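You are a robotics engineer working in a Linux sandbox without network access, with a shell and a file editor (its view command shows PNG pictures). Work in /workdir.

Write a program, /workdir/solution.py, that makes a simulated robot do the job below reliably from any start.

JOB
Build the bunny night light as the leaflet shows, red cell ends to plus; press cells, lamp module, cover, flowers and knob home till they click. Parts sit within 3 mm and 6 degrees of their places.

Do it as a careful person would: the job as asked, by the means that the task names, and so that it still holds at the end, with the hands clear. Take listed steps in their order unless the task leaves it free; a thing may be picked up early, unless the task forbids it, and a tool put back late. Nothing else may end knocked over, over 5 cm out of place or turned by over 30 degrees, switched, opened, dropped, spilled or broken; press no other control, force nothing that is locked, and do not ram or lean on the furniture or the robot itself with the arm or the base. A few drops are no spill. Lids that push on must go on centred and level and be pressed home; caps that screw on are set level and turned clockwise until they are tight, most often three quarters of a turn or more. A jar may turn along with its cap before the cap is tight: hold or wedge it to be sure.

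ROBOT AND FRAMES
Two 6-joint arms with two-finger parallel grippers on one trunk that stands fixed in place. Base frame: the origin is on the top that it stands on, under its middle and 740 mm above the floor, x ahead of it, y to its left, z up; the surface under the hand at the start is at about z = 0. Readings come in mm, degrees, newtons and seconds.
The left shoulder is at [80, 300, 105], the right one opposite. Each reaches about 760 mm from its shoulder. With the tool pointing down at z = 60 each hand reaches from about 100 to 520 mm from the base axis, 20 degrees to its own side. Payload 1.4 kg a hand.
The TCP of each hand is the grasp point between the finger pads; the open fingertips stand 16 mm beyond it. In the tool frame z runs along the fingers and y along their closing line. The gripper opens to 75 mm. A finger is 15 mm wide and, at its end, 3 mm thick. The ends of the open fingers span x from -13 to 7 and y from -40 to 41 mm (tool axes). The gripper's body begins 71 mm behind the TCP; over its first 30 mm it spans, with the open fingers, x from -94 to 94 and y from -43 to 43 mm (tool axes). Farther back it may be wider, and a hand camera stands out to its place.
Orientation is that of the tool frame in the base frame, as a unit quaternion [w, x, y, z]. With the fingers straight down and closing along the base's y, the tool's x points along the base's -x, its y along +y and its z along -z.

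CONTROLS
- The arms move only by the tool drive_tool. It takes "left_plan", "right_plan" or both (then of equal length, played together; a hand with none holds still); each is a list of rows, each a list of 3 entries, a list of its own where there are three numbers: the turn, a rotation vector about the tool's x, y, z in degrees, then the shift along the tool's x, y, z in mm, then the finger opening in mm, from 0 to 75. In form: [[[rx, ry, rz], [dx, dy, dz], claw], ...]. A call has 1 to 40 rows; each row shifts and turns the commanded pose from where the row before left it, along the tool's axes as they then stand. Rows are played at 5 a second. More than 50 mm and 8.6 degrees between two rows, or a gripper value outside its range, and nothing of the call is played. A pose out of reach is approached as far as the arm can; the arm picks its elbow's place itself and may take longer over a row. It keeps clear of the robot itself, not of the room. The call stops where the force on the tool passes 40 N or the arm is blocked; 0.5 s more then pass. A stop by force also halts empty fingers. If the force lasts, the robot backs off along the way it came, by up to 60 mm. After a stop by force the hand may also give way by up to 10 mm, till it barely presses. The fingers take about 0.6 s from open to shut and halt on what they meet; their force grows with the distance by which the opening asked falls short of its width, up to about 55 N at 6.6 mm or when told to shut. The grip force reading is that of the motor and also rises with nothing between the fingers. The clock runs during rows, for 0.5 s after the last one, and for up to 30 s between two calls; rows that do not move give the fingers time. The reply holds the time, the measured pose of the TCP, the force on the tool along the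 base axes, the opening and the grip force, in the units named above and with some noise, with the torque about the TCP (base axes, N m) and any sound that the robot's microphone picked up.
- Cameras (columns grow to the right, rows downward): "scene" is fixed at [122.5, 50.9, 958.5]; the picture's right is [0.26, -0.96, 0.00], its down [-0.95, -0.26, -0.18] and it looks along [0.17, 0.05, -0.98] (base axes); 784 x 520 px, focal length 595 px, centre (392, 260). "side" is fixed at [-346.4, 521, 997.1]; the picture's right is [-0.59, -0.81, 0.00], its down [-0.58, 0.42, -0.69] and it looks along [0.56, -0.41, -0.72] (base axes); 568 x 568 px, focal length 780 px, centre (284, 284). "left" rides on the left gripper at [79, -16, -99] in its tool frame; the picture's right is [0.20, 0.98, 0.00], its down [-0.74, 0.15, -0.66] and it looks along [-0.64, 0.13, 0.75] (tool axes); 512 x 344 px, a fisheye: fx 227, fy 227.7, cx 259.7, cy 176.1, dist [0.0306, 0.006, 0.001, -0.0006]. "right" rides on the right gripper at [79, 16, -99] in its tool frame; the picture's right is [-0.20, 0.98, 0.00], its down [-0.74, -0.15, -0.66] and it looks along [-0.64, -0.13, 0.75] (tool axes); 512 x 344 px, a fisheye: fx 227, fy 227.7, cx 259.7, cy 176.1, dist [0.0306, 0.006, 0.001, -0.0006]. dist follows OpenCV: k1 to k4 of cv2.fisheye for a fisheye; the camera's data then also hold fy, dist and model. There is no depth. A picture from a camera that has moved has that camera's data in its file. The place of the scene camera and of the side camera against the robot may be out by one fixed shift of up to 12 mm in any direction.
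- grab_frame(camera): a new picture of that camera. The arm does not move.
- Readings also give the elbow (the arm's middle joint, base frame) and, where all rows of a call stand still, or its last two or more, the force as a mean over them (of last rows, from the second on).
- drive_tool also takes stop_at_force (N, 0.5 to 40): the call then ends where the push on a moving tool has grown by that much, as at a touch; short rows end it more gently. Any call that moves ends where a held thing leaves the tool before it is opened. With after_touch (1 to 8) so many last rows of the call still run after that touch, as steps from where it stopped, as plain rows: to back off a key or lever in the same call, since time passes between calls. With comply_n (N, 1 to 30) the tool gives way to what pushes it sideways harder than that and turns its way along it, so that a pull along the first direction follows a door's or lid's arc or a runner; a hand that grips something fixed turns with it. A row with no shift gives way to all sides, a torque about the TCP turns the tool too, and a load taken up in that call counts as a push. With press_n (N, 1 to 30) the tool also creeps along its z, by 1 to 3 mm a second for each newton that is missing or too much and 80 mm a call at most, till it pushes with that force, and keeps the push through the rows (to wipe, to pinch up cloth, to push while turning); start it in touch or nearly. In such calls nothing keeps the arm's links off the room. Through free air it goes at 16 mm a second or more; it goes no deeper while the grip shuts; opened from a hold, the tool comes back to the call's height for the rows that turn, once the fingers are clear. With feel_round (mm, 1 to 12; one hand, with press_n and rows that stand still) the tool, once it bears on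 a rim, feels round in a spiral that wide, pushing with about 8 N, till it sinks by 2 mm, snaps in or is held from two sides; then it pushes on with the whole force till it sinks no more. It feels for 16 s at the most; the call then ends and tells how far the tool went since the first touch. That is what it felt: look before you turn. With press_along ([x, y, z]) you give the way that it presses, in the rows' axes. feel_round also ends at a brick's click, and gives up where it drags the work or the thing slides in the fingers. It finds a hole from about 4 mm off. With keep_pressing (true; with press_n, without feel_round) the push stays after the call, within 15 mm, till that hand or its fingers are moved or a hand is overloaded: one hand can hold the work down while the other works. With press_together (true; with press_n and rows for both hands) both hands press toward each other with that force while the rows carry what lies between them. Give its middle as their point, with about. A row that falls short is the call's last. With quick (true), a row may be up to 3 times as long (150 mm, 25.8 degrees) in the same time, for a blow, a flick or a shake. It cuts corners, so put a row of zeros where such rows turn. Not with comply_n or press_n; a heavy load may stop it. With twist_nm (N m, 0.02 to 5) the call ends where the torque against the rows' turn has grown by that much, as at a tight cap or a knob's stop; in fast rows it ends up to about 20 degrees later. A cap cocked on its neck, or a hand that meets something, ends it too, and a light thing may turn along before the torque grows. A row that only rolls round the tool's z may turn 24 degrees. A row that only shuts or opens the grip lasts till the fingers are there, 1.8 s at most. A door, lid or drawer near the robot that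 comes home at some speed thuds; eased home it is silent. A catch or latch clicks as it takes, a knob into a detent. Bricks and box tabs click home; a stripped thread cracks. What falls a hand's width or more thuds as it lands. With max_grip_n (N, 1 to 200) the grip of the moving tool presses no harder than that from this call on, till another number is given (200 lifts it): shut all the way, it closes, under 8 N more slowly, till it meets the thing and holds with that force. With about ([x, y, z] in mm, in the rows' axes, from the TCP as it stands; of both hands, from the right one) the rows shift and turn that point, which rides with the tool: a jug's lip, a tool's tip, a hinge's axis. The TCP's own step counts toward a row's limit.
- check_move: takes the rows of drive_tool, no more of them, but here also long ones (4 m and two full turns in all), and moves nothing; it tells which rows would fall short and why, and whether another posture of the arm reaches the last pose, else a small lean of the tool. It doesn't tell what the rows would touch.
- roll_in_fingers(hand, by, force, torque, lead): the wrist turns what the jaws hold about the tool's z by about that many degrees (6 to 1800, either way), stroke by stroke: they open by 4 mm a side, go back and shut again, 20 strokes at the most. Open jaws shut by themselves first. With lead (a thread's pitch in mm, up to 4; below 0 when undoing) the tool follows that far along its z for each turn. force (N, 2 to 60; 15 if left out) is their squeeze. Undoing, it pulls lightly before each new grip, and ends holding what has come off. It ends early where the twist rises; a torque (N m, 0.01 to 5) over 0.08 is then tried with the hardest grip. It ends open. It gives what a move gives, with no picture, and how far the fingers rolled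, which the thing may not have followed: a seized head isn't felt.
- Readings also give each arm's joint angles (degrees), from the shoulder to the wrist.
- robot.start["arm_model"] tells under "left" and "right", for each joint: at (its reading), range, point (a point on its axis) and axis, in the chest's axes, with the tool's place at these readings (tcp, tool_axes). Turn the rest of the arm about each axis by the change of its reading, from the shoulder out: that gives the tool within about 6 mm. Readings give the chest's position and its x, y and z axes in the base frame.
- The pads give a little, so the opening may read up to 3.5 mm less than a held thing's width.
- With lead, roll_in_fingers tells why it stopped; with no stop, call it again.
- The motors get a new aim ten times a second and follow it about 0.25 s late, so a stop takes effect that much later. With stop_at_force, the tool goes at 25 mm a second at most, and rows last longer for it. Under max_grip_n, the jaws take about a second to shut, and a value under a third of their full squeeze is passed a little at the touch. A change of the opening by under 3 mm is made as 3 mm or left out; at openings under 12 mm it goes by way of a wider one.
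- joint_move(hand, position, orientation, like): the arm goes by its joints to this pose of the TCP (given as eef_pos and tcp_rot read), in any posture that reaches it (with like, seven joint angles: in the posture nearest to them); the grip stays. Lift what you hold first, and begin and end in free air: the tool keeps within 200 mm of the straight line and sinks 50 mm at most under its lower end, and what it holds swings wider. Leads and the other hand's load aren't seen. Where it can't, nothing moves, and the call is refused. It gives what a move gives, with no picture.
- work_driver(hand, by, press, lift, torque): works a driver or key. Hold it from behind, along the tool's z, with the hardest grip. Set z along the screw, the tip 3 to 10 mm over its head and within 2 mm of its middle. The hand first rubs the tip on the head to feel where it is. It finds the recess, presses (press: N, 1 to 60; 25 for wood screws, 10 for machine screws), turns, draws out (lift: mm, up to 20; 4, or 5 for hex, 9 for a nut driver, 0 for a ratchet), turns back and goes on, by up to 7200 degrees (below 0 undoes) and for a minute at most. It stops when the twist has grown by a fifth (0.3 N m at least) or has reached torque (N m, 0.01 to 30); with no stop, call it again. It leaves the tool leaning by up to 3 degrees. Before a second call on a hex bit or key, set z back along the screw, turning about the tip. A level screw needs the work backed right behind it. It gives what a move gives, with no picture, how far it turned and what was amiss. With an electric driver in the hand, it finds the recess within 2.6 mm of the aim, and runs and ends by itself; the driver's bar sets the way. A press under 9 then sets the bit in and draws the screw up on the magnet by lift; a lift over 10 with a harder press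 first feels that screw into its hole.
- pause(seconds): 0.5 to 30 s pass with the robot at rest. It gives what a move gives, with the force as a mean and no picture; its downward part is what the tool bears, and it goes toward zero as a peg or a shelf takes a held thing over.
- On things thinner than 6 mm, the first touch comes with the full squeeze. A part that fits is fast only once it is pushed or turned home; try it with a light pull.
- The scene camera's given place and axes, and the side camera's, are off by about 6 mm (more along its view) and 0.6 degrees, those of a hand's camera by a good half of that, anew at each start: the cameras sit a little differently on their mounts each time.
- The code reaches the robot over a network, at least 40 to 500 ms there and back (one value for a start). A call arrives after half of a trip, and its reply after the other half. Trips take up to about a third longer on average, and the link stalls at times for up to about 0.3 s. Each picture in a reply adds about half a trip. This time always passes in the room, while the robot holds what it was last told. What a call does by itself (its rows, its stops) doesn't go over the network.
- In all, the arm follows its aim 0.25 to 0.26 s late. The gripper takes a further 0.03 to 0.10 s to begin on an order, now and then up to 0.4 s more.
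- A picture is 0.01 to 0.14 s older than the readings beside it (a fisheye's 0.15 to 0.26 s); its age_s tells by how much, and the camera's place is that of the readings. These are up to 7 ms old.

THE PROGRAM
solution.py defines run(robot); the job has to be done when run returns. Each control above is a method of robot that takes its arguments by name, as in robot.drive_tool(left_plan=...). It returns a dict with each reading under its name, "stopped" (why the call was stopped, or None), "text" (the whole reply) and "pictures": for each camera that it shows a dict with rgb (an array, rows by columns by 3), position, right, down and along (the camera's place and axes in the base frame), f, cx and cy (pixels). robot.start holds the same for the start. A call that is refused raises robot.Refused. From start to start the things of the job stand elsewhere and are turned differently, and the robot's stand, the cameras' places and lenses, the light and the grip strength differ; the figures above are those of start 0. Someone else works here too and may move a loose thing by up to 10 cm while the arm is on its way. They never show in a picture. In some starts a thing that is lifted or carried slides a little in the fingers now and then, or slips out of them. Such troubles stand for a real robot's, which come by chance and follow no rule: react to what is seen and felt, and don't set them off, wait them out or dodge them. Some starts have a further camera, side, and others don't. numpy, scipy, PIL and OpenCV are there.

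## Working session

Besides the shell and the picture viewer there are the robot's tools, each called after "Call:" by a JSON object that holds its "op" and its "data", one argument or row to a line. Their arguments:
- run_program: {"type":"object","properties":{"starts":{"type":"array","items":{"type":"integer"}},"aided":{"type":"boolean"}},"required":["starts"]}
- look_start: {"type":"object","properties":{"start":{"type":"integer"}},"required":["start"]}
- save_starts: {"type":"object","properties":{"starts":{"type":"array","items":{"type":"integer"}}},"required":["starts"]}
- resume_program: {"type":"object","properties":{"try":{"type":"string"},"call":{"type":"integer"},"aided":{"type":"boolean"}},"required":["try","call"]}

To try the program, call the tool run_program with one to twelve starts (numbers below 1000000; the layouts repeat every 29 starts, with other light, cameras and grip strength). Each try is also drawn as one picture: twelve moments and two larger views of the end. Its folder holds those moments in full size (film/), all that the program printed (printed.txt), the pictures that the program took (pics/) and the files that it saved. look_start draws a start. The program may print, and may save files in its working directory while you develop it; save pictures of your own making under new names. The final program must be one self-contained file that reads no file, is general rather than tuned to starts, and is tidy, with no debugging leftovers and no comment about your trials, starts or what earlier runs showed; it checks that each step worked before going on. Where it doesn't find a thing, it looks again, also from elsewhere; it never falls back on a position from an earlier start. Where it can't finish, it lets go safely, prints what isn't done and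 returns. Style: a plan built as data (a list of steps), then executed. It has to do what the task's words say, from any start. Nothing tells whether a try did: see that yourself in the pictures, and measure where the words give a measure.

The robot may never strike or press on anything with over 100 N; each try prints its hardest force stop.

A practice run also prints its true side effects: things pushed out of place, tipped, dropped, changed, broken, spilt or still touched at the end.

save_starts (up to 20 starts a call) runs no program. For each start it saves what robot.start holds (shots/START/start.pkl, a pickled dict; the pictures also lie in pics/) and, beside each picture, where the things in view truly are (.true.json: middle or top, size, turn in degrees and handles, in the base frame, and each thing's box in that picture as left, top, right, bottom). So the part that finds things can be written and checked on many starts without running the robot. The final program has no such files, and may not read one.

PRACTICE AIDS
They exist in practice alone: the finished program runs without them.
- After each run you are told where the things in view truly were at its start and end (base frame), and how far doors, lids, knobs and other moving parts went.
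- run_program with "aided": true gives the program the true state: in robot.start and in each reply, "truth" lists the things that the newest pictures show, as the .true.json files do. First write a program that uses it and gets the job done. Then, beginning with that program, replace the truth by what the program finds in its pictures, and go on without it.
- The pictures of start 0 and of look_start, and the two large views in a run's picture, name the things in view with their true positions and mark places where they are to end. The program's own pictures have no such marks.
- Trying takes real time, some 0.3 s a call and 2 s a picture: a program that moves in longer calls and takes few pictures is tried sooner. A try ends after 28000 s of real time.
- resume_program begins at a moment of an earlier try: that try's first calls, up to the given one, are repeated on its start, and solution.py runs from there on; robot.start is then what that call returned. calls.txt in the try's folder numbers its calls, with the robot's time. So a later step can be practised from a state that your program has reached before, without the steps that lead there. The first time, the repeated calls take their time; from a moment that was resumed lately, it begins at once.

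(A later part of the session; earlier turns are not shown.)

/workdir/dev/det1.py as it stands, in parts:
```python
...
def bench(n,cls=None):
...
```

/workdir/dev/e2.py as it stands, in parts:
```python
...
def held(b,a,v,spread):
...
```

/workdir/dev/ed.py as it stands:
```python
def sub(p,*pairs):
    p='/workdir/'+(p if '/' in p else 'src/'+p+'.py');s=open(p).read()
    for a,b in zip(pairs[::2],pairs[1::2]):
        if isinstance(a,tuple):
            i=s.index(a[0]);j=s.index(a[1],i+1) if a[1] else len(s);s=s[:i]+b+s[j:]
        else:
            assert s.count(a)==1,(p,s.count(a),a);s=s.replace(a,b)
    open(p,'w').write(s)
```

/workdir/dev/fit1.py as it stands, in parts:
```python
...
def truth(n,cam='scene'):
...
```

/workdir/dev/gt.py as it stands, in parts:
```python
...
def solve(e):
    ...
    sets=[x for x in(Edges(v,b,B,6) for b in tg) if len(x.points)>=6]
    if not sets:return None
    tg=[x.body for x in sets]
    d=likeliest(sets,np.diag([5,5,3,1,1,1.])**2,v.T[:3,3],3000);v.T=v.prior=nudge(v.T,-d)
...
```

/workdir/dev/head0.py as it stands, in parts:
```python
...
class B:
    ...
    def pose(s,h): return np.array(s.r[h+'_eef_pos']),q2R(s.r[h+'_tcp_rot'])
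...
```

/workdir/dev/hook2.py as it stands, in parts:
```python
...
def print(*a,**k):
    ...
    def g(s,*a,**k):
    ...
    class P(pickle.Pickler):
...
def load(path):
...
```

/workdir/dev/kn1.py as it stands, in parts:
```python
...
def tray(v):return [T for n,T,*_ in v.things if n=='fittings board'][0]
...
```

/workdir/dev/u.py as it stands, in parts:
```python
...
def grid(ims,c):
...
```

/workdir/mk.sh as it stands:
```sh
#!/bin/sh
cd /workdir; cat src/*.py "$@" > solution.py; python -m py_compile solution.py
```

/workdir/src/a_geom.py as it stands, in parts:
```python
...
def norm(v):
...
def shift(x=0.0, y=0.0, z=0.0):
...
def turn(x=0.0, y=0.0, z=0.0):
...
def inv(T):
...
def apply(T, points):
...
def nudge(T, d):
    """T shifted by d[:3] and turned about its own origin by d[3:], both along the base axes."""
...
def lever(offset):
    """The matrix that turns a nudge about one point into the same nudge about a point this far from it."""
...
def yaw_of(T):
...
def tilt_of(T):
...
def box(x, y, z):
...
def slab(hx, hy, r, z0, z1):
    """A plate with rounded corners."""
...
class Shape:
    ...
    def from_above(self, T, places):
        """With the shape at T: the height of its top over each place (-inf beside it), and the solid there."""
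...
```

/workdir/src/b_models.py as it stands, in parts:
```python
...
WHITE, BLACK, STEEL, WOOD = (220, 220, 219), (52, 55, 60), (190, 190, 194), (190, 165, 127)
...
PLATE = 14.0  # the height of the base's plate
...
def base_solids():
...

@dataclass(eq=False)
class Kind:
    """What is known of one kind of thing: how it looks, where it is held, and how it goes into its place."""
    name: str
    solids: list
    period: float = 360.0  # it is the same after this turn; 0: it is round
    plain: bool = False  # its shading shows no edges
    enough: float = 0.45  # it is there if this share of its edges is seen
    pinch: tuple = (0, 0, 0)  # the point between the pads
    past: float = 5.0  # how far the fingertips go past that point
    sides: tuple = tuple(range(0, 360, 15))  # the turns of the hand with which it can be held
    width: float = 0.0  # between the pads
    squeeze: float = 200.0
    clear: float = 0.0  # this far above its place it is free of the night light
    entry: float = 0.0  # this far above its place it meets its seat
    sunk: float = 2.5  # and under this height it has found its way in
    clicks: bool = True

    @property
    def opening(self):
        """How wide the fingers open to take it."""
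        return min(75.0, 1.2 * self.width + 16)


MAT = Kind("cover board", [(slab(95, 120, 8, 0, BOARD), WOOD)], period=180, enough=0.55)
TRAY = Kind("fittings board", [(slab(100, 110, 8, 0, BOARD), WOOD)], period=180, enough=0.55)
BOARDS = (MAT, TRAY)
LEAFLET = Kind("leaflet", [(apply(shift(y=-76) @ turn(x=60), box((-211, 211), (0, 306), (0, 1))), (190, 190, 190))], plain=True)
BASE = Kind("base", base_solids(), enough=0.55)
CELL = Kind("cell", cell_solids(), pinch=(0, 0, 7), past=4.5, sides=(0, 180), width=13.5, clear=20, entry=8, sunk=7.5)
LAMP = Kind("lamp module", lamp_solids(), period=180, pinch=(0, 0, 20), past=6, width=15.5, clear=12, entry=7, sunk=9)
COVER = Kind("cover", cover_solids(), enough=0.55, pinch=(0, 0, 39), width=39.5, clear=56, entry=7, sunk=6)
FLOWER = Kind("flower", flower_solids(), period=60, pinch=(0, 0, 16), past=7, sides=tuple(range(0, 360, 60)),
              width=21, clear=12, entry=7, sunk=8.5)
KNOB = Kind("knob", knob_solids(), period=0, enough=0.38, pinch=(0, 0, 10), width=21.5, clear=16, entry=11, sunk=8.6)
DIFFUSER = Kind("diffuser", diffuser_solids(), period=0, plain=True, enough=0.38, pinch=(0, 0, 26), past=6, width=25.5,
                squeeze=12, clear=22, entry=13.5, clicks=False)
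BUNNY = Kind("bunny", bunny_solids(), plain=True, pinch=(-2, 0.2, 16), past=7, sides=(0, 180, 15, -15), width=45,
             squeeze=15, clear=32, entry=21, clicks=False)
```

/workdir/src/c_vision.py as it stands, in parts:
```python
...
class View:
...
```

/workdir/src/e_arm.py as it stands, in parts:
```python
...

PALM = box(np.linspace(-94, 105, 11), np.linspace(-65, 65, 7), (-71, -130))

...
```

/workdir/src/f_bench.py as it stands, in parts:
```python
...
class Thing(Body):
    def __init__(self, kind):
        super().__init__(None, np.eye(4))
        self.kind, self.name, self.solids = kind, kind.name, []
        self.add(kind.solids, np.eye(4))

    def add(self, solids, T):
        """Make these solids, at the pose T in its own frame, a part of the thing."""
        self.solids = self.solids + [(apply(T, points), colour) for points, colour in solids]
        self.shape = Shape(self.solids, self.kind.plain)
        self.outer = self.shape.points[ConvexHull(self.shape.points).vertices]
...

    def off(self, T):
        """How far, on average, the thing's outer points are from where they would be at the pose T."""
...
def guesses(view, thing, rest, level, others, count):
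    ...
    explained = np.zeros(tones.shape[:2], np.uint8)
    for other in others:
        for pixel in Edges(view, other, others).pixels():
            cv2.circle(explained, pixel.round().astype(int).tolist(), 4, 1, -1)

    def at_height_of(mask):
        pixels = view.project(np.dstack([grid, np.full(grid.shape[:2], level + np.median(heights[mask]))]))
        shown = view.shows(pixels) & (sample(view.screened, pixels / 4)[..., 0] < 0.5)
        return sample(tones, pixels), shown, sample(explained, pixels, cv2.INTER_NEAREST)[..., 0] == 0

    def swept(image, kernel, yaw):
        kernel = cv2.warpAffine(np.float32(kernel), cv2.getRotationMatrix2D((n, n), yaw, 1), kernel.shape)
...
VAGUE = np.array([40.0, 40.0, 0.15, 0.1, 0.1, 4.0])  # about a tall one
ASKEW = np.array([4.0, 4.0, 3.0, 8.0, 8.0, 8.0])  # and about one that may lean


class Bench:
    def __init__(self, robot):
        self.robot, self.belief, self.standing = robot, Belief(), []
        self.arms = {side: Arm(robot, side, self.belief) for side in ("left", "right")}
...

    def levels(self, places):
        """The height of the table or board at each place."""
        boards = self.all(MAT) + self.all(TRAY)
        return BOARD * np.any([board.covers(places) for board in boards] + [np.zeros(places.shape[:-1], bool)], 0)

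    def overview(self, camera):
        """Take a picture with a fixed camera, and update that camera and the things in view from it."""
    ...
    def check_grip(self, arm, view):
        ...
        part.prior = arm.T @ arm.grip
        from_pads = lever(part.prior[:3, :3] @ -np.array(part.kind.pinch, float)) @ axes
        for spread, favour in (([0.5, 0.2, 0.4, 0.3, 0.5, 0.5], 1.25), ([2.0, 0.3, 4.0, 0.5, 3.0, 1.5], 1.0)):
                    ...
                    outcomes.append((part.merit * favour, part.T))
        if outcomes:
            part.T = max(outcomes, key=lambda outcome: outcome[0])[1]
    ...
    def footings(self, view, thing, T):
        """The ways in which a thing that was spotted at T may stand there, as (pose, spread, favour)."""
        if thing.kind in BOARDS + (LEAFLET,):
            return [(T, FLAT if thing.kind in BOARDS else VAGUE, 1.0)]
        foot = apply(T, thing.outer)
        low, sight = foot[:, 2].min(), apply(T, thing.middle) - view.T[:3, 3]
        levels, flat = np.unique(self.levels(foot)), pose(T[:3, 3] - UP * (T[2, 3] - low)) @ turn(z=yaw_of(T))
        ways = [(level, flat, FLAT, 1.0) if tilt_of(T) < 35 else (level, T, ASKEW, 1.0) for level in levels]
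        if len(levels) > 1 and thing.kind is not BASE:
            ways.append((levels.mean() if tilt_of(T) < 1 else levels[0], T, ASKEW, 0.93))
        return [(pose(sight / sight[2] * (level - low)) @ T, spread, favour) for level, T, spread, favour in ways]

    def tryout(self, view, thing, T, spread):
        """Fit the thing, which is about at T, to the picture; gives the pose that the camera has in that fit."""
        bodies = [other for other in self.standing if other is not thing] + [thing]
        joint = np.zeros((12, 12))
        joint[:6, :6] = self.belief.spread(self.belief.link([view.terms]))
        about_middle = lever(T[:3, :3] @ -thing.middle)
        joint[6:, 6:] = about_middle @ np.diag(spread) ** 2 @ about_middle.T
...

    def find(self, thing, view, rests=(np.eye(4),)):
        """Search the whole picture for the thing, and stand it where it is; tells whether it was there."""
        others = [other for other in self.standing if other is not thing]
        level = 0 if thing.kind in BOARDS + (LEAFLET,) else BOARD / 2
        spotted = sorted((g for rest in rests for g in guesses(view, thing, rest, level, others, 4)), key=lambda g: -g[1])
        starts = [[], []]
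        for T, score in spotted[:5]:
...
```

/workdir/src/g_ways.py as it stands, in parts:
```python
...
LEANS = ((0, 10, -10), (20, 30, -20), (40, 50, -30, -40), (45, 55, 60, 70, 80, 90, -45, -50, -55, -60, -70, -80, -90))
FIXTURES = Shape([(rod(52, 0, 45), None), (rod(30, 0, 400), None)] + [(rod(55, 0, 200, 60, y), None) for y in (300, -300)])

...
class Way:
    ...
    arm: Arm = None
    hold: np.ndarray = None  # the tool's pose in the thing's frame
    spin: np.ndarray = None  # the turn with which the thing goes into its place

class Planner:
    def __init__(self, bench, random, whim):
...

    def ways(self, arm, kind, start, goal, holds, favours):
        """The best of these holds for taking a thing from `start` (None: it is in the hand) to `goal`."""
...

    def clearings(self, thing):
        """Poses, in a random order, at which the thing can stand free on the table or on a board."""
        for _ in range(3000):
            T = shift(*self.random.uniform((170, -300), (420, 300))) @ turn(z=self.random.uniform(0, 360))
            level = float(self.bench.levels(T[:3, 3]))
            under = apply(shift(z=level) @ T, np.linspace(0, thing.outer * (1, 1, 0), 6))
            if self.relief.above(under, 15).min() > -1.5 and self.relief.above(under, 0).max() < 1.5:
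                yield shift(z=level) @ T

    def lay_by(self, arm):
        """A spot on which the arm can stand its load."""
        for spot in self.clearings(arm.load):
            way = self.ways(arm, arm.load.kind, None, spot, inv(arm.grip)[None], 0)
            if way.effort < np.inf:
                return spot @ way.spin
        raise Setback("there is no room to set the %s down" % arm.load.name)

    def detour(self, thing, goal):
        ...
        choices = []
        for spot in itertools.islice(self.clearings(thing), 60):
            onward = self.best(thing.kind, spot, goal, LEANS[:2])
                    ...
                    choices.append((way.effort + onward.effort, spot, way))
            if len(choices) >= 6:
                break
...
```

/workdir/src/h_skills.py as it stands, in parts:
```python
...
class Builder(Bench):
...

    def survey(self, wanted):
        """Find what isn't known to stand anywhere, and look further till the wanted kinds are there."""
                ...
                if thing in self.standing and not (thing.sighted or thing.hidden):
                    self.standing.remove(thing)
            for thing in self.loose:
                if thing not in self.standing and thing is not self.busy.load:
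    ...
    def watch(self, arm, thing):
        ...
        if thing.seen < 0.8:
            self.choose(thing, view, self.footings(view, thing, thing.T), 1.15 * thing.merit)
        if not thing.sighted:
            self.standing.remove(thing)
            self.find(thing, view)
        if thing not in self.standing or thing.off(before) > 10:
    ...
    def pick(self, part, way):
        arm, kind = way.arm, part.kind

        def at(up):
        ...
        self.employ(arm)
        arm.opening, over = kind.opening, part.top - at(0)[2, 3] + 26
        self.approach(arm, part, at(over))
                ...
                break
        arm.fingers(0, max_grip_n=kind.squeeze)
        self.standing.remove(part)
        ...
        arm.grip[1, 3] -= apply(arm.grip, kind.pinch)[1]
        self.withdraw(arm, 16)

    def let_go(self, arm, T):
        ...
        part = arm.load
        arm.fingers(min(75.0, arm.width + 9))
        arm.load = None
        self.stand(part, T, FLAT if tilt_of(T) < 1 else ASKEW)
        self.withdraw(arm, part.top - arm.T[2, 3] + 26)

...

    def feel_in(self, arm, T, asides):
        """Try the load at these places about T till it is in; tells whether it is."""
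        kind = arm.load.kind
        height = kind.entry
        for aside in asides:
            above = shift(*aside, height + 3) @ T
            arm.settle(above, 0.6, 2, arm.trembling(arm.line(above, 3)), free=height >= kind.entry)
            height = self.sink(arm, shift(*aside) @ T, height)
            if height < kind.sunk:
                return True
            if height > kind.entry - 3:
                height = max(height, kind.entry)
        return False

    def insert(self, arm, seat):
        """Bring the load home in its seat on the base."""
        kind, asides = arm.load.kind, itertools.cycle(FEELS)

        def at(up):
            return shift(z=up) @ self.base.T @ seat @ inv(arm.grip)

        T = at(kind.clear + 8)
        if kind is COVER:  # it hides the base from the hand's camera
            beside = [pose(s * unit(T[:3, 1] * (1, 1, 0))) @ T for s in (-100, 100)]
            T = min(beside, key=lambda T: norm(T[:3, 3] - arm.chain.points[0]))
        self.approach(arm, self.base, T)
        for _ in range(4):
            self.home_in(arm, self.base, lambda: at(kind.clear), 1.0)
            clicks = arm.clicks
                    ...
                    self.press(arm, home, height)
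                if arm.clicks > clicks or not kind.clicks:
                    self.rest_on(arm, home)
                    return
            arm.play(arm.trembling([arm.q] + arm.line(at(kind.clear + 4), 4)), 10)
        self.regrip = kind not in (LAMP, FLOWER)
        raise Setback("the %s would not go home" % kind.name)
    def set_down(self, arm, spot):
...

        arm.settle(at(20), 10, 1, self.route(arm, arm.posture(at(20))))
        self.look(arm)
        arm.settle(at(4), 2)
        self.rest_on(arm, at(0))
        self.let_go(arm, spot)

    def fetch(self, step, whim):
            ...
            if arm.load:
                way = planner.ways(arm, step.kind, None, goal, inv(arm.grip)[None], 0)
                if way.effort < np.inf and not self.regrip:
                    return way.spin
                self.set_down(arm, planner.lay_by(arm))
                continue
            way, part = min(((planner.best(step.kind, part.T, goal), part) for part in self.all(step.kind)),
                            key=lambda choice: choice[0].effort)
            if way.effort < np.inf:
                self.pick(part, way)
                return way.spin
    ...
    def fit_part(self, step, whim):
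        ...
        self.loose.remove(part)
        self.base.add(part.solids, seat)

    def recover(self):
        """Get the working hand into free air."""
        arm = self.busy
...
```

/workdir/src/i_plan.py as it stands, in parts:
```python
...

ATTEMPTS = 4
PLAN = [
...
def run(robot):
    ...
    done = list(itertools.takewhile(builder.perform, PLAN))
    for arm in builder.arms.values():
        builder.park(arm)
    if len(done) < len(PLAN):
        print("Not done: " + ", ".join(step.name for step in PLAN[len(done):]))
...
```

```bash
cd /workdir/dev && cat > /tmp/p.py <<'EOF'
from ed import *
sub('b_models',
('@dataclass(eq=False)',''),
'''@dataclass
class Pinch:
    """Where a thing can be held."""
    point: tuple  # between the pads
    width: float
    past: float = 5.0  # how far the fingertips go past that point
    sides: tuple = tuple(range(0, 360, 15))  # the turns that the hand may have

    @property
    def opening(self):
        return min(75.0, 1.2 * self.width + 16)

    def hold(self, rise, side, lean):
        """The tool's pose in the thing's frame."""
        return shift(*self.point) @ shift(z=rise) @ turn(z=side) @ turn(y=-lean) @ turn(y=180) @ shift(z=self.past - 16)


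@dataclass(eq=False)
class Kind:
    """What is known of one kind of thing: how it looks, where it is held, and how it goes into its place."""
    name: str
    solids: list
    period: float = 360.0  # it is the same after this turn; 0: it is round
    plain: bool = False  # its shading shows no edges
    enough: float = 0.45  # it is there if this share of its edges is seen
    lying: tuple = ()  # the turns with which it lies when it has fallen over
    pegged: bool = False  # it stands only in a hole
    pinches: tuple = ()  # the best one first
    squeeze: float = 200.0
    clear: float = 0.0  # this far above its place it is free of the night light,
    entry: float = 0.0  # this far above it it meets its seat,
    sunk: float = 2.5  # and under this height it has found its way in
    clicks: bool = True


MAT = Kind("cover board", [(slab(95, 120, 8, 0, BOARD), WOOD)], period=180, enough=0.55)
TRAY = Kind("fittings board", [(slab(100, 110, 8, 0, BOARD), WOOD)], period=180, enough=0.55)
BOARDS = (MAT, TRAY)
LEAFLET = Kind("leaflet", [(apply(shift(y=-76) @ turn(x=60), box((-211, 211), (0, 306), (0, 1))), (190, 190, 190))], plain=True)
BASE = Kind("base", base_solids(), enough=0.55)
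CELL = Kind("cell", cell_solids(), pinches=(Pinch((0, 0, 7), 13.5, 4.5, (0, 180)),), clear=20, entry=8, sunk=7.5)
LAMP = Kind("lamp module", lamp_solids(), period=180, lying=((92.5, 0, 0), (0, 99.5, 0)), pegged=True,
            pinches=(Pinch((0, 0, 20), 15.5, 6),), clear=12, entry=7, sunk=9)
COVER = Kind("cover", cover_solids(), enough=0.55, pinches=(Pinch((0, 0, 39), 39.5),), clear=56, entry=7, sunk=6)
FLOWER = Kind("flower", flower_solids(), period=60, lying=((70, 0, 0),), pegged=True,
              pinches=tuple(Pinch((0, 0, 16), 21, 7, tuple(range(first, 360, 60))) for first in (0, 30)),
              clear=12, entry=7, sunk=8.5)
KNOB = Kind("knob", knob_solids(), period=0, enough=0.38, lying=((90, 0, 0),),
            pinches=(Pinch((0, 0, 10), 21.5),), clear=16, entry=11, sunk=8.6)
DIFFUSER = Kind("diffuser", diffuser_solids(), period=0, plain=True, enough=0.38, lying=((90, 0, 0),),
                pinches=(Pinch((0, 0, 26), 25.5, 6),), squeeze=12, clear=22, entry=13.5, clicks=False)
BUNNY = Kind("bunny", bunny_solids(), plain=True, lying=((98, -12, 0), (-98, -12, 0)),
             pinches=(Pinch((-2, 0.2, 16), 44, 7, (0, 180, 15, -15)), Pinch((-4, 0, 17), 62, 10, (90, -90))),
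             squeeze=15, clear=32, entry=21, clicks=False)
''')
sub('f_bench',
'''        self.kind, self.name, self.solids = kind, kind.name, []
        self.add(kind.solids, np.eye(4))
''','''        self.kind, self.name, self.solids = kind, kind.name, []
        self.add(kind.solids, np.eye(4))
        self.deck = {MAT: BOARD, TRAY: BOARD, BASE: PLATE}.get(kind, 0.0)  # the height at which others can stand on it
        self.parts = []  # (thing, pose in this one's frame) of what has been fitted to it
        self.astray = False  # it has left the place where it was first seen
        self.berth = None  # that place, in the frame of the fittings board
''',
'''    def off(self, T):''','''    def rests(self):
        """The poses in which it may be on level ground, about the origin."""
        yield np.eye(4)
        for vector in self.kind.lying:
            T = turn(*vector)
            yield shift(*-apply(T, self.middle)[:2], -apply(T, self.outer)[:, 2].min()) @ T

    def off(self, T):''',
'''    for other in others:
        if (other.kind in BOARDS) == (thing.kind in BOARDS):
            scores *= ~other.covers(grid, 4)
''','''    for other in others:
        if thing.astray and other.deck:
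            sights = view.project(np.dstack([grid, np.full(grid.shape[:2], level + apply(rest, thing.middle)[2])]))
            for part, seat in other.parts:
                if part.kind is thing.kind:
                    middle = apply(other.T @ seat, part.middle)
                    scores *= np.linalg.norm(view.on_level(sights, middle[2]) - middle, axis=-1) > 12
        elif (other.kind in BOARDS) == (thing.kind in BOARDS):
            scores *= ~other.covers(grid, 4)
''',
'''ASKEW = np.array([4.0, 4.0, 3.0, 8.0, 8.0, 8.0])  # and about one that may lean
''','''LYING = np.array([3.0, 3.0, 0.8, 4.0, 4.0, 8.0])  # about one that has fallen over
ASKEW = np.array([4.0, 4.0, 3.0, 8.0, 8.0, 8.0])  # and about one that may lean
''',
('    def levels(self','    def overview'),
'''    def levels(self, places):
        """The height of the table, board or base at each place."""
        decks = [thing.deck * thing.covers(places) for thing in self.standing if thing.deck]
        return np.max(decks + [np.zeros(places.shape[:-1])], 0)

''',
('        from_pads = lever','        if outcomes:'),
'''        from_pads = lever(part.prior[:3, 3] - apply(arm.T, PADS)) @ axes
        for spread, favour in SLIDES:
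            spread, part.T = from_pads @ np.diag(spread) ** 2 @ from_pads.T, part.prior
            edges = Edges(view, part, [part], view.spacing)
            if len(edges.points) >= 12:
                part.T = nudge(part.T, likeliest([edges], spread, part.T[:3, 3], 1000))
                fit(view, [part], [part], [part], spread, (2, 1.5, 1.5))
                if part.sighted:
                    outcomes.append((part.merit * favour, part.T))
''',
'''

class Bench:''','''SLIDES = (([0.5, 0.2, 0.4, 0.3, 0.5, 0.5], 1.25),  # how a load may have moved between the pads, and how likely that is
          ([2.0, 0.3, 4.0, 0.5, 3.0, 1.5], 1.0),
          ([4.0, 0.5, 5.0, 2.0, 14.0, 3.0], 0.85))


class Bench:''',
('        if thing.kind in BOARDS + (LEAFLET,):\n            return [(T','    def tryout'),
'''        if thing.kind in BOARDS + (LEAFLET,):
            return [(T, FLAT if thing.kind in BOARDS else VAGUE, 1.0)]
        middle, ways = apply(T, thing.middle), []
        if tilt_of(T) < 35:
            T = pose(middle) @ turn(z=yaw_of(T)) @ pose(-thing.middle)
        low, sight = apply(T, thing.outer)[:, 2].min(), middle - view.T[:3, 3]
        for level in sorted({0.0} | {other.deck for other in self.standing if other is not thing}):
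            there = pose(sight / sight[2] * (level - low)) @ T
            on = self.levels(apply(there, thing.outer)) == level
            if on.any() or (thing.deck and not level):
                ways.append((there, FLAT if tilt_of(T) < 35 else LYING, 1.0))
            if level and on.any() and not on.all() and not thing.deck:
                ways.append((pose(-sight / sight[2] * 3) @ there, ASKEW, 0.93))
        return ways

''',
('    def find(self',"        starts = [[], []]"),
'''    def find(self, thing, view):
        """Search the whole picture for the thing, and stand it where it is; tells whether it was there."""
        upright, *lying = thing.rests()
        if thing.astray or thing.kind is BUNNY:
            return self.search(thing, view, [upright] + lying)
        return self.search(thing, view, [upright])

    def search(self, thing, view, rests):
        others = [other for other in self.standing if other is not thing]
        level = 0 if thing.kind in BOARDS + (LEAFLET,) else BOARD / 2
        spotted = sorted((g for rest in rests for g in guesses(view, thing, rest, level, others, 4)), key=lambda g: -g[1])
''')
sub('f_bench',('        upright, *lying','        others = [other for other in self.standing if other is not thing]\n        level'),
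'''        rests = thing.rests() if thing.astray or thing.kind is BUNNY else [np.eye(4)]
''')
sub('e_arm','PALM = box','PADS = (0, 0, 10)  # about where the fingers hold a thing\nPALM = box')
sub('g_ways',
"    hold: np.ndarray = None","    pinch: Pinch = None\n    hold: np.ndarray = None",
('    def ways(self','    def clearings'),
'''    def ways(self, arm, kind, pinch, start, goal, holds, favours):
        """The best of these holds for taking a thing from `start` (None: it is in the hand) to `goal`."""
        spins = np.array([turn(z=angle) for angle in np.arange(0, 360, kind.period or 30)])
        effort = favours + self.whim * self.random.random(len(holds))
        if start is not None:
            effort = effort + self.effort(arm, start @ holds, pinch.opening, 20)
        holds, effort = holds[effort < np.inf], effort[effort < np.inf]
        if not len(holds):
            return Way(np.inf)
        effort = effort[:, None] + self.effort(arm, goal @ spins @ holds[:, None], pinch.width + 8, kind.clear)
        effort += self.whim * self.random.random(effort.shape)
        i, j = np.unravel_index(effort.argmin(), effort.shape)
        return Way(effort[i, j], arm, pinch, holds[i], spins[j])

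    def onward(self, arm, goal):
        """The easiest way to take an arm's load to a pose."""
        return self.ways(arm, arm.load.kind, Pinch(PADS, round(arm.width)), None, goal, inv(arm.grip)[None], 0)

    def best(self, kind, start, goal, batches=LEANS):
        """The easiest way to take a thing from one pose to another, with either arm."""
        way = Way(np.inf)
        for leans in batches:
            for pinch in kind.pinches if tilt_of(start) > 35 else kind.pinches[:1]:
                options = list(itertools.product((0, 2.5), pinch.sides, leans))
                holds = np.array([pinch.hold(*option) for option in options])
                for arm in self.bench.arms.values():
                    favours = np.array([2.0 * rise + 4 * (arm is not self.bench.busy) for rise, _, _ in options])
                    way = min(way, self.ways(arm, kind, pinch, start, goal, holds, favours), key=lambda w: w.effort)
            if way.effort < 25 + self.whim:
                break
        return way

''',
"            if self.relief.above(under, 15)","            if level <= BOARD and self.relief.above(under, 15)",
'''        for spot in self.clearings(arm.load):
            way = self.ways(arm, arm.load.kind, None, spot, inv(arm.grip)[None], 0)
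''','''        for spot in self.clearings(arm.load):
            way = self.onward(arm, spot)
''',
'''        """Poses, in a random order, at which the thing can stand free on the table or on a board."""
''','''        """Poses, in a random order, at which the thing can stand free on the table or on a board."""
        if thing.kind.pegged:
            if thing.berth is not None and (thing.astray or thing not in self.bench.standing):
                yield from (tray.T @ thing.berth for tray in self.bench.all(TRAY))
            return
''')
sub('h_skills',
'''            self.choose(thing, view, self.footings(view, thing, thing.T), 1.15 * thing.merit)
        if not thing.sighted:
            self.standing.remove(thing)
''','''            leaning = [] if thing.deck else [(thing.T, ASKEW, 0.9)]
            self.choose(thing, view, self.footings(view, thing, thing.T) + leaning, 1.15 * thing.merit)
        if not thing.sighted:
            self.lose(thing)
''',
'''                    self.standing.remove(thing)
            for thing in self.loose:''','''                    self.lose(thing)
            for thing in self.loose:''',
'''    def survey(self, wanted):''','''    def lose(self, thing):
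        """The thing no longer stands where it stood."""
        self.standing.remove(thing)
        thing.astray = bool(thing.kind.pinches)

    def survey(self, wanted):''',
"        arm, kind = way.arm, part.kind\n","        arm = way.arm\n",
"arm.opening, over = kind.opening,","arm.opening, over = way.pinch.opening,",
('        arm.fingers(0, max_grip_n=kind.squeeze)','        self.withdraw(arm, 16)'),
'''        if not part.astray and self.all(TRAY):
            part.berth = inv(self.all(TRAY)[0].T) @ part.T
        arm.fingers(0, max_grip_n=part.kind.squeeze)
        self.lose(part)
        if abs(arm.width - way.pinch.width) > 3 + way.pinch.width / 15:
            raise Setback("the fingers did not close on the %s" % part.name)
        arm.load, arm.grip, self.regrip = part, inv(arm.T) @ part.T, False
        arm.grip[1, 3] -= apply(arm.grip @ way.hold, PADS)[1]
''',
('    def feel_in(self','    def insert'),
'''    def feel_in(self, arm, T, asides):
        """Try the load at some of these places about T; tells whether it went in."""
        kind = arm.load.kind
        height, caught = kind.entry, False  # caught: it has stopped part of the way in
        for count, aside in enumerate(asides, 1):
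            place = shift(*aside * (2 if caught else 1)) @ T
            above = shift(z=height + (2 if caught else 3)) @ place
            arm.settle(above, 0.6, 2, arm.trembling(arm.line(above, 3)), free=not caught)
            height = self.sink(arm, place, height)
            caught = height < kind.entry - 3
            if height < kind.sunk or count >= (15 if caught else 5):
                return height < kind.sunk
            height = height if caught else max(height, kind.entry)

''',
'''                if arm.clicks > clicks or not kind.clicks:
                    self.rest_on(arm, home)
                    return
''','''                borne = self.rest_on(arm, home) > -3
                if arm.clicks > clicks if kind.clicks else borne:
                    return
''',
"self.regrip = kind not in (LAMP, FLOWER)","self.regrip = True",
'''        arm.settle(at(4), 2)
        self.rest_on(arm, at(0))
''','''        if not arm.load.kind.pegged:
            arm.settle(at(4), 2)
        elif not self.feel_in(arm, at(0), FEELS):
            raise Setback("the %s would not go back into its hole" % arm.load.name)
        self.rest_on(arm, at(0))
''',
"way = planner.ways(arm, step.kind, None, goal, inv(arm.grip)[None], 0)","way = planner.onward(arm, goal)",
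'''            if way.effort < np.inf:
                self.pick(part, way)''','''            if way.effort < np.inf and (tilt_of(part.T) < 35 or part.kind.pegged):
                self.pick(part, way)''',
'''        self.base.add(part.solids, seat)
''','''        self.base.add(part.solids, seat)
        self.base.parts.append((part, seat))
        self.base.deck += DECK * (step.kind is COVER)
''',
'''        return False
''','''        return False

    def finish(self):
        """Put down what is still held, and take the hands out of the way."""
        arm = self.busy
        for _ in range(4):
            try:
                if arm.load:
                    self.recover()
                    self.set_down(arm, Planner(self, self.random, 10).lay_by(arm))
                for other in self.arms.values():
                    self.park(other)
                return
            except (Setback, self.robot.Refused) as setback:
                print("clearing up: %s" % setback)
''')
sub('i_plan','ATTEMPTS = 4','ATTEMPTS = 6','''    for arm in builder.arms.values():
        builder.park(arm)
''','''    builder.finish()
''')
EOF
PYTHONPATH=. python /tmp/p.py; cat det1.py plan0.py
```

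```text
from lay import *
K={'fittingsboard':TRAY,'coverboard':MAT,'leaflet':LEAFLET,'base':BASE,'cover':COVER,'cell':CELL,'module':LAMP,'peg':FLOWER,'diffuser':DIFFUSER,'knob':KNOB,'shade':BUNNY}
CEN={'bunny':(-9.85,-.35,38.5),'leaflet':(0,20,133)}
class Fake:
    def __init__(s,st,pics=None):s.start=st;s.pics=pics or st['pictures']
    def grab_frame(s,camera):return dict(pictures=s.pics,text='')
def bench(n,cls=None):
    cls=cls or Bench
    try:L=pickle.load(open(f'../runs/012_start{n}/shots.pkl','rb'));b=cls(Fake(L['start'],L['pics']));[setattr(b.arms[h],'q',q) for h,q in L['q'].items()]
    except (IndexError,FileNotFoundError):b=cls(Fake(pickle.load(open(f'../shots/{n}/start.pkl','rb'))))
    return b
if __name__=='__main__':
  ims=[]
  for n in map(int,sys.argv[1:]) if sys.argv[1:] else range(29):
    t=truth(n);b=bench(n);t0=time.time();v=b.overview('scene');s=f'{n:2d}';found=[]
    for k,kind in K.items():
        for x in t[k]:
            th=Thing(kind);found.append((k,th,b.find(th,v),th.seen))
    off=np.array(t['fittingsboard'][0]['centre'][:2])-found[0][1].T[:2,3];Rz=wrap(t['fittingsboard'][0]['yaw']-yaw_of(found[0][1].T),180)
    for k,th,ok,seen in found:
        if not ok:s+=f' {k[:4]}:NONE';continue
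        c=apply(th.T,CEN.get(th.name,th.middle*(0,0,1)))[:2]+off;x=min(t[k],key=lambda x:norm(c-x['centre'][:2]));e=norm(c-x['centre'][:2]);y=wrap(yaw_of(th.T)-x['yaw'],th.kind.period) if th.kind.period else 0
        if e>7 or abs(y)>5 or abs(tilt_of(th.T)-x['tilt'])>3 or seen<.6:s+=f" {k[:4]}:e{e:.0f} y{y:.0f} t{tilt_of(th.T):.0f}/{x['tilt']} s{seen:.2f}"+(f'@{c}' if e>20 else '')
    print(s,f'({time.time()-t0:.0f}s)',flush=True);ims.append(overlay(v,b.standing,2,crop=(0,0,784,520)))
  sv(cv2.resize(grid(ims[:4],2),None,fx=.6,fy=.6,interpolation=cv2.INTER_AREA),f'/workdir/dev/v{sys.argv[1]}.png')
from det1 import *
def truebench(n):
    t=truth(n);b=Builder(Fake(pickle.load(open(f'../shots/{n}/start.pkl','rb'))));used={}
    for k,kind in K.items():
        for th,x in zip([l for l in b.loose if l.kind is kind],t.get(k,[])):
            z=0 if kind in BOARDS+(BASE,) else max(x['foot_top_z'][0],0) if kind in(COVER,BUNNY) else 9
            b.stand(th,shift(*x['centre'][:2],z)@turn(z=x['yaw']),FLAT)
    return b,t
def lean(T):return f'{yaw_of(T@inv(DOWN)):.0f}/{np.degrees(np.arcsin(T[2,0])):.0f}'
if __name__=='__main__':
  for n in map(int,sys.argv[1:]):
    b,t=truebench(n);s=f'{n:2d} ';t0=time.time();lf=t['leaflet'][0];Lf=inv(shift(*lf['centre'][:2])@turn(z=lf['yaw']));worst=99
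    for st in PLAN:
        if not b.all(st.kind):s+='NA ';continue
        P=Planner(b,b.random,0);goal=b.base.T@st.seat
        way,part=min(((P.best(st.kind,p.T,goal),p) for p in b.all(st.kind)),key=lambda c:c[0].effort)
        if way.effort==np.inf:
            try:spot,w=P.detour(part,goal);s+=f'[{w.arm.side[0]}{w.effort:.0f}@{spot[0,3]:.0f},{spot[1,3]:.0f}]';part.T=spot@w.spin;way=Planner(b,b.random,0).best(st.kind,part.T,goal)
            except Setback:s+='FAIL ';continue
        p=apply(Lf@part.T@way.hold,np.vstack([PALM,finger_points(75)]));m=np.abs(p[:,0])<215
        if m.any():worst=min(worst,(-96+p[m,2]*.45-p[m,1]).min())
        s+=f'{st.kind.name[:3]}{way.arm.side[0].upper()}{way.effort:.0f}({np.degrees(np.arcsin((part.T@way.hold)[2,0])):.0f}) '
        b.busy=way.arm;b.standing.remove(part);b.base.add(part.solids,st.seat@way.spin)
    print(s,f'leaf {worst:.0f} {time.time()-t0:.0f}s',flush=True)
```

```bash
cd /workdir/dev && cat > /tmp/p.py <<'EOF'
from ed import *
sub('g_ways',"if thing.berth is not None and (thing.astray or thing not in self.bench.standing):","if thing.berth is not None:",
'''        """A spot on which the arm can stand its load."""''','''        """A spot on which the arm can stand its load, if there is one."""''',
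'''        raise Setback("there is no room to set the %s down" % arm.load.name)
''','''        return None
''')
sub('f_bench',"  # that place, in the frame of the fittings board","  # where it stood last, in the frame of the fittings board")
sub('h_skills',"leaning = [] if thing.deck else [(thing.T, ASKEW, 0.9)]","leaning = [(thing.T, ASKEW, 0.9)] if thing.astray or tilt_of(thing.T) > 1 else []",
"if not part.astray and self.all(TRAY):","if tilt_of(part.T) < 35 and self.all(TRAY):",
'''                if way.effort < np.inf and not self.regrip:
                    return way.spin
                self.set_down(arm, planner.lay_by(arm))
                continue
''','''                spot = planner.lay_by(arm) if self.regrip or way.effort == np.inf else None
                if spot is None and way.effort < np.inf:
                    return way.spin
                self.set_down(arm, spot)
                continue
''',
'''        arm.settle(at(20), 10, 1, self.route(arm, arm.posture(at(20))))
''','''        if spot is None:
            raise Setback("there is no room to set the %s down" % arm.load.name)
        arm.settle(at(20), 3, 3, self.route(arm, arm.posture(at(20))))
''')
EOF
PYTHONPATH=. python /tmp/p.py; (python det1.py 13 11 21 22 & python det1.py 5 8 17 23 24 26; wait); cat > plan1.py <<'EOF'
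from det1 import *
n=int(sys.argv[1]);b=bench(n,Builder);v=b.overview('scene')
for th in b.loose:b.find(th,v)
for st in PLAN[:-1]:
    p=b.all(st.kind)[0];b.standing.remove(p);b.base.add(p.solids,st.seat)
p=b.all(BUNNY)[0];print(p.T,p.seen,truth(n)['shade'])
t=time.time();P=Planner(b,b.random,0);spot,w=P.detour(p,b.base.T@PLAN[-1].seat);print(time.time()-t,spot,w.effort,w.arm.side,w.pinch,p.T@w.hold,spot@w.hold)
EOF
python plan1.py 13
```

```text
 5 leaf:e9 y0 t0/0 s0.00 (11s)
13 leaf:e8 y0 t0/0 s0.00 shad:e3 y-9 t98/97 s0.88 (11s)
 8 leaf:e2 y0 t0/0 s0.00 (12s)
11 leaf:e11 y1 t0/0 s0.00 (12s)
21 leaf:e66 y-0 t0/0 s0.00@[612.88 317.62] shad:e8 y4 t0/16 s0.68 (11s)
17 leaf:e5 y-0 t0/0 s0.00 peg:e1 y-10 t0/0 s0.77 (12s)
23 leaf:e9 y1 t0/0 s0.00 (10s)
22 leaf:e11 y1 t0/0 s0.00 shad:e2 y2 t4/17 s0.84 (11s)
24 leaf:e11 y-0 t0/0 s0.00 peg:e1 y5 t0/0 s0.95 peg:e1 y8 t0/0 s0.90 (10s)
26 leaf:e9 y1 t0/0 s0.00 (11s)
[[  0.94   0.18  -0.28 280.39]
 [  0.3   -0.09   0.95 312.08]
 [  0.14  -0.98  -0.14  26.61]
 [  0.     0.     0.     1.  ]] 0.8787878787878788 [{'name': 'hollow bunny shade', 'centre': [268.0, 351.0, 19.0], 'size': [75.0, 45.0, 77.0], 'yaw': 17.0, 'tilt': 97, 'foot_top_z': [-12.0, 51.0]}]Traceback (most recent call last):
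  File "/workdir/dev/plan1.py", line 7, in <module>
    t=time.time();P=Planner(b,b.random,0);spot,w=P.detour(p,b.base.T@PLAN[-1].seat);print(time.time()-t,spot,w.effort,w.arm.side,w.pinch,p.T@w.hold,spot@w.hold)
                                                 ~~~~~~~~^^^^^^^^^^^^^^^^^^^^^^^^^^
  File "/workdir/src/g_ways.py", line 128, in detour
    raise Setback("neither arm can bring the %s to its place" % thing.name)
lib.Setback: neither arm can bring the bunny to its place
```

```bash
cd /workdir/dev && cat > plan2.py <<'EOF'
exec(open('plan1.py').read().split('p=b.all(BUNNY)')[0])
p=b.all(BUNNY)[0];P=Planner(b,b.random,0);arm=b.arms['left'];pin=BUNNY.pinches[1];print(arm.chain.range.T)
for side in pin.sides:
  for lean in(-70,-60,-55,-50,-45,-40,-30,30,40,45,50,55,60,70):
    H=pin.hold(0,side,lean);T=p.T@H;S=shift(300,200,9)@H
    if T[2,2]<-.3:print(side,lean,T[:3,2],'fing',P.relief.above(apply(T,finger_points(75.)),1.5).min().round(),'palm',P.relief.above(apply(T,PALM),12).min().round(),arm.exact(T).round(),'| set',(apply(S,finger_points(70.))[:,2].min()-9).round(),(apply(S,PALM)[:,2].min()-9).round())
EOF
python plan2.py
```

```text
Traceback (most recent call last):
  File "/workdir/dev/plan2.py", line 1, in <module>
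    exec(open('plan1.py').read().split('p=b.all(BUNNY)')[0])
    ~~~~^^^^^^^^^^^^^^^^^^^^^^^^^^^^^^^^^^^^^^^^^^^^^^^^^^^^
  File "<string>", line 2, in <module>
IndexError: list index out of range
```

```bash
cd /workdir/dev && python plan2.py 13
```

```text
[[-148.  -88.    2.  -88.    2. -118.]
 [ 173.  118.  175.   88.  178.  118.]]
90 30 [ 0.33 -0.87 -0.37] fing -34.0 palm -43.0 [ -51.   38.  126.   68.   37. -336.] | set 5.0 31.0
90 40 [ 0.33 -0.79 -0.52] fing -28.0 palm -24.0 [ -50.   27.  131.   60.   42. -324.] | set 5.0 8.0
90 45 [ 0.32 -0.74 -0.59] fing -26.0 palm -14.0 [ -50.   21.  133.   56.   44. -319.] | set 6.0 -3.0
90 50 [ 0.31 -0.68 -0.66] fing -23.0 palm -4.0 [ -48.   16.  135.   54.   47. -314.] | set 6.0 -14.0
90 55 [ 0.3  -0.62 -0.72] fing -22.0 palm 7.0 [ -47.   11.  137.   51.   50. -309.] | set 6.0 -25.0
90 60 [ 0.29 -0.56 -0.78] fing -19.0 palm 17.0 [ -45.    6.  138.   50.   54. -305.] | set 7.0 -35.0
90 70 [ 0.26 -0.41 -0.87] fing -17.0 palm 38.0 [ -40.   -3.  140.   47.   62. -296.] | set 8.0 -55.0
-90 -70 [ 0.26 -0.41 -0.87] fing -23.0 palm 33.0 [-19. -17. 141.  49.  62. -92.] | set -17.0 -45.0
-90 -60 [ 0.29 -0.56 -0.78] fing -1.0 palm 10.0 [ -27.  -12.  140.   53.   52. -103.] | set -5.0 -26.0
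-90 -55 [ 0.3  -0.62 -0.72] fing -2.0 palm -1.0 [ -31.   -9.  140.   55.   47. -109.] | set 2.0 -16.0
-90 -50 [ 0.31 -0.68 -0.66] fing -5.0 palm -12.0 [ -35.   -5.  138.   59.   43. -116.] | set 6.0 -6.0
-90 -45 [ 0.32 -0.74 -0.59] fing -6.0 palm -23.0 [ -38.   -0.  137.   63.   39. -124.] | set 6.0 5.0
-90 -40 [ 0.33 -0.79 -0.52] fing -8.0 palm -34.0 [ -41.    5.  135.   67.   37. -132.] | set 6.0 16.0
-90 -30 [ 0.33 -0.87 -0.37] fing -10.0 palm -54.0 [ -46.   17.  131.   78.   33. -150.] | set 6.0 37.0
```

```bash
cd /workdir/dev && cat > plan2.py <<'EOF'
exec(open('plan1.py').read().split('p=b.all(BUNNY)')[0])
p=b.all(BUNNY)[0];P=Planner(b,b.random,0);arm=b.arms['left']
for pin in(Pinch((-4,0,17),62,10),Pinch((-4,0,17),62,6),Pinch((-5,0,11),62,6),Pinch((-5,0,8),62,2)):
  for lean in(-70,-65,-60,-55):
    H=pin.hold(0,-90,lean);T=p.T@H;r=P.relief.above(apply(T,finger_points(75.)),1.5);print(pin.point,pin.past,lean,r.min().round(),apply(H,finger_points(75.)[r.argmin()]),'palm',P.relief.above(apply(T,PALM),12).min().round())
im=[]
for R in(turn(x=-90),turn(y=90),np.eye(4)):
    g=np.dstack(np.mgrid[-60:90:.4,-60:90:.4]);h,w=p.shape.from_above(R,g);im.append(np.repeat(np.clip((h+30)*2.3,0,255).astype('u1').T[::-1,:,None],3,2))
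    for k in range(0,375,25):im[-1][k,::3]=(0,99,0);im[-1][::3,k]=(0,99,0)
    im[-1][225]=(255,0,0);im[-1][:,150]=(255,0,0)
sv(grid(im,3))
EOF
python plan2.py 13
```

```text
(-4, 0, 17) 10 -70 -23.0 [-41.5   11.45  19.22] palm 33.0
(-4, 0, 17) 10 -65 2.0 [-42.1  -11.32  28.68] palm 22.0
(-4, 0, 17) 10 -60 -1.0 [-42.1  -10.26  29.62] palm 10.0
(-4, 0, 17) 10 -55 -2.0 [-42.    -6.58  28.69] palm -1.0
(-4, 0, 17) 6 -70 4.0 [-41.9   -7.19  25.9 ] palm 36.0
(-4, 0, 17) 6 -65 3.0 [-42.   -12.14  29.06] palm 25.0
(-4, 0, 17) 6 -60 -2.0 [-41.9   -5.54  27.01] palm 13.0
(-4, 0, 17) 6 -55 -4.0 [-41.8   -2.02  25.62] palm 2.0
(-5, 0, 11) 6 -70 11.0 [-44.9    7.69  14.59] palm 37.0
(-5, 0, 11) 6 -65 10.0 [-44.9    7.97  13.9 ] palm 26.0
(-5, 0, 11) 6 -60 10.0 [-44.9   8.2  13.2] palm 14.0
(-5, 0, 11) 6 -55 10.0 [-44.9    8.36  12.47] palm 3.0
(-5, 0, 8) 2 -70 15.0 [-44.9    3.93  12.95] palm 41.0
(-5, 0, 8) 2 -65 14.0 [-44.9    4.35  12.59] palm 29.0
(-5, 0, 8) 2 -60 14.0 [-44.9    4.73  12.2 ] palm 18.0
(-5, 0, 8) 2 -55 14.0 [-44.9    5.08  11.77] palm 6.0
```

View /workdir/dev/v.png

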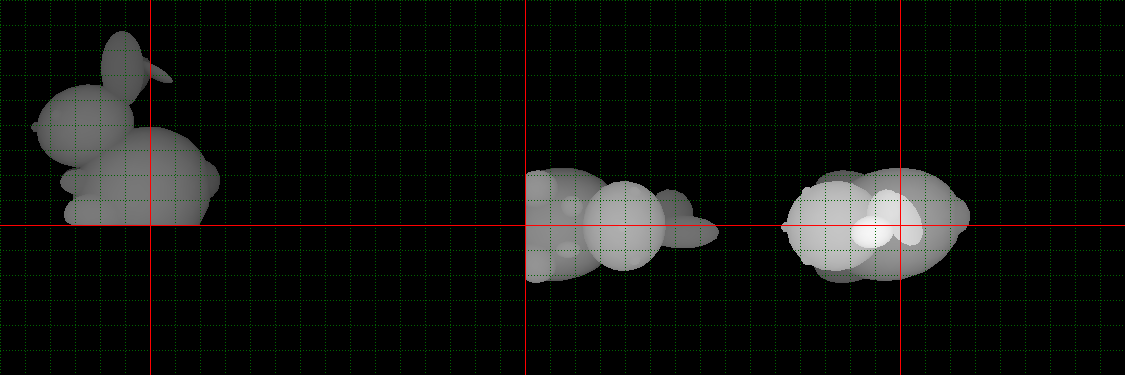

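```bash
cd /workdir/dev && cat > /tmp/p.py <<'EOF'
from ed import *
sub('b_models','Pinch((-4, 0, 17), 62, 10, (90, -90))','Pinch((-5, 0, 12), 61, 6, (90, -90))')
sub('g_ways',
('LEANS =','FIXTURES'),'''LEANS = ((0, 10, -10), (20, 30, -20), (40, 50, -30, -40), (45, *range(55, 91, 5), *range(-45, -91, -5)))  # the easy ones first
''',
'''    def clearings(self, thing):
        """Poses, in a random order, at which the thing can stand free on the table or on a board."""
''','''    def clearings(self, thing, tilts=(0,)):
        """Poses, in a random order, at which the thing can be left on the table or on a board.

        From a small tilt it tips onto its foot by itself."""
''',
'''                yield shift(z=level) @ T
''','''                tilt = turn(x=self.random.choice(tilts))
                yield shift(z=level - apply(tilt, thing.outer)[:, 2].min()) @ T @ tilt
''',
('        for spot in self.clearings(arm.load):','        return None'),
'''        for tilts in ((0,), (12, -12), (24, -24)):
            for spot in itertools.islice(self.clearings(arm.load, tilts), 150):
                way = self.onward(arm, spot)
                if way.effort < np.inf:
                    return spot @ way.spin
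''',
('        for spot in itertools.islice(self.clearings(thing), 60):','            if len(choices)'),
'''        for spot in itertools.islice(self.clearings(thing, (0,) if tilt_of(thing.T) < 35 else (18, -18, 24, -24)), 150):
            onward = self.best(thing.kind, righted(thing, spot), goal, LEANS[:2])
            if onward.effort < np.inf:
                way = self.best(thing.kind, thing.T, spot)
                if way.effort < np.inf:
                    choices.append((way.effort + onward.effort + tilt_of(spot), spot, way))
''',
'''class Planner:''','''def righted(thing, T):
    """The pose that a thing takes when it tips from T onto its foot."""
    edge = thing.outer[apply(T, thing.outer)[:, 2].argmin()]
    return pose(apply(T, edge)) @ turn(z=yaw_of(T)) @ shift(*-edge[:2])


class Planner:''')
sub('h_skills',
('        arm.fingers(min(75.0, arm.width + 9))','        self.withdraw(arm, part.top'),
'''        arm.fingers(min(75.0, max(arm.width + 9, 1.25 * arm.width)))
        arm.load = None
        self.stand(part, righted(part, T), FLAT)
        if tilt_of(T) > 5:
            arm.play(arm.line(arm.T @ shift(z=-35), 8))
''')
sub('g_ways','''    edge = thing.outer[''','''    if tilt_of(T) < 5:
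        return T
    edge = thing.outer[''')
EOF
PYTHONPATH=. python /tmp/p.py; python plan1.py 13
```

```text
[[  0.94   0.18  -0.28 280.39]
 [  0.3   -0.09   0.95 312.08]
 [  0.14  -0.98  -0.14  26.61]
 [  0.     0.     0.     1.  ]] 0.8787878787878788 [{'name': 'hollow bunny shade', 'centre': [268.0, 351.0, 19.0], 'size': [75.0, 45.0, 77.0], 'yaw': 17.0, 'tilt': 97, 'foot_top_z': [-12.0, 51.0]}]
10.173551559448242 [[ -0.91  -0.39  -0.17 183.74]
 [  0.42  -0.83  -0.37  84.73]
 [  0.    -0.41   0.91   8.05]
 [  0.     0.     0.     1.  ]] 58.31655278323136 left Pinch(point=(-5, 0, 12), width=61, past=6, sides=(90, -90)) [[ -0.15   0.94   0.29 269.44]
 [  0.78   0.3   -0.56 327.57]
 [ -0.61   0.14  -0.78  32.01]
 [  0.     0.     0.     1.  ]] [[ -0.34  -0.91  -0.25 188.69]
 [ -0.73   0.42  -0.53  83.52]
 [  0.59  -0.    -0.81  27.1 ]
 [  0.     0.     0.     1.  ]]
```

```bash
cd /workdir/dev && cat > /tmp/p.py <<'EOF'
from ed import *
sub('g_ways',('            level = float(','    def lay_by'),
'''            level, tilt = float(self.bench.levels(T[:3, 3])), turn(x=self.random.choice(tilts))
            tilted = apply(tilt, thing.outer)
            under = apply(shift(z=level) @ T, np.linspace(0, np.vstack([thing.outer, tilted]) * (1, 1, 0), 6))
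            if level <= BOARD and self.relief.above(under, 15).min() > -1.5 and self.relief.above(under, 0).max() < 1.5:
                yield shift(z=level - tilted[:, 2].min()) @ T @ tilt

''')
EOF
PYTHONPATH=. python /tmp/p.py; python plan1.py 13 | tail -13 | head -4; cd ..; ./mk.sh dev/hook.py dev/hook2.py
```

```text
 [  0.3   -0.09   0.95 312.08]
 [  0.14  -0.98  -0.14  26.61]
 [  0.     0.     0.     1.  ]] 0.8787878787878788 [{'name': 'hollow bunny shade', 'centre': [268.0, 351.0, 19.0], 'size': [75.0, 45.0, 77.0], 'yaw': 17.0, 'tilt': 97, 'foot_top_z': [-12.0, 51.0]}]
11.152762413024902 [[ -1.    -0.01  -0.01 337.67]
```

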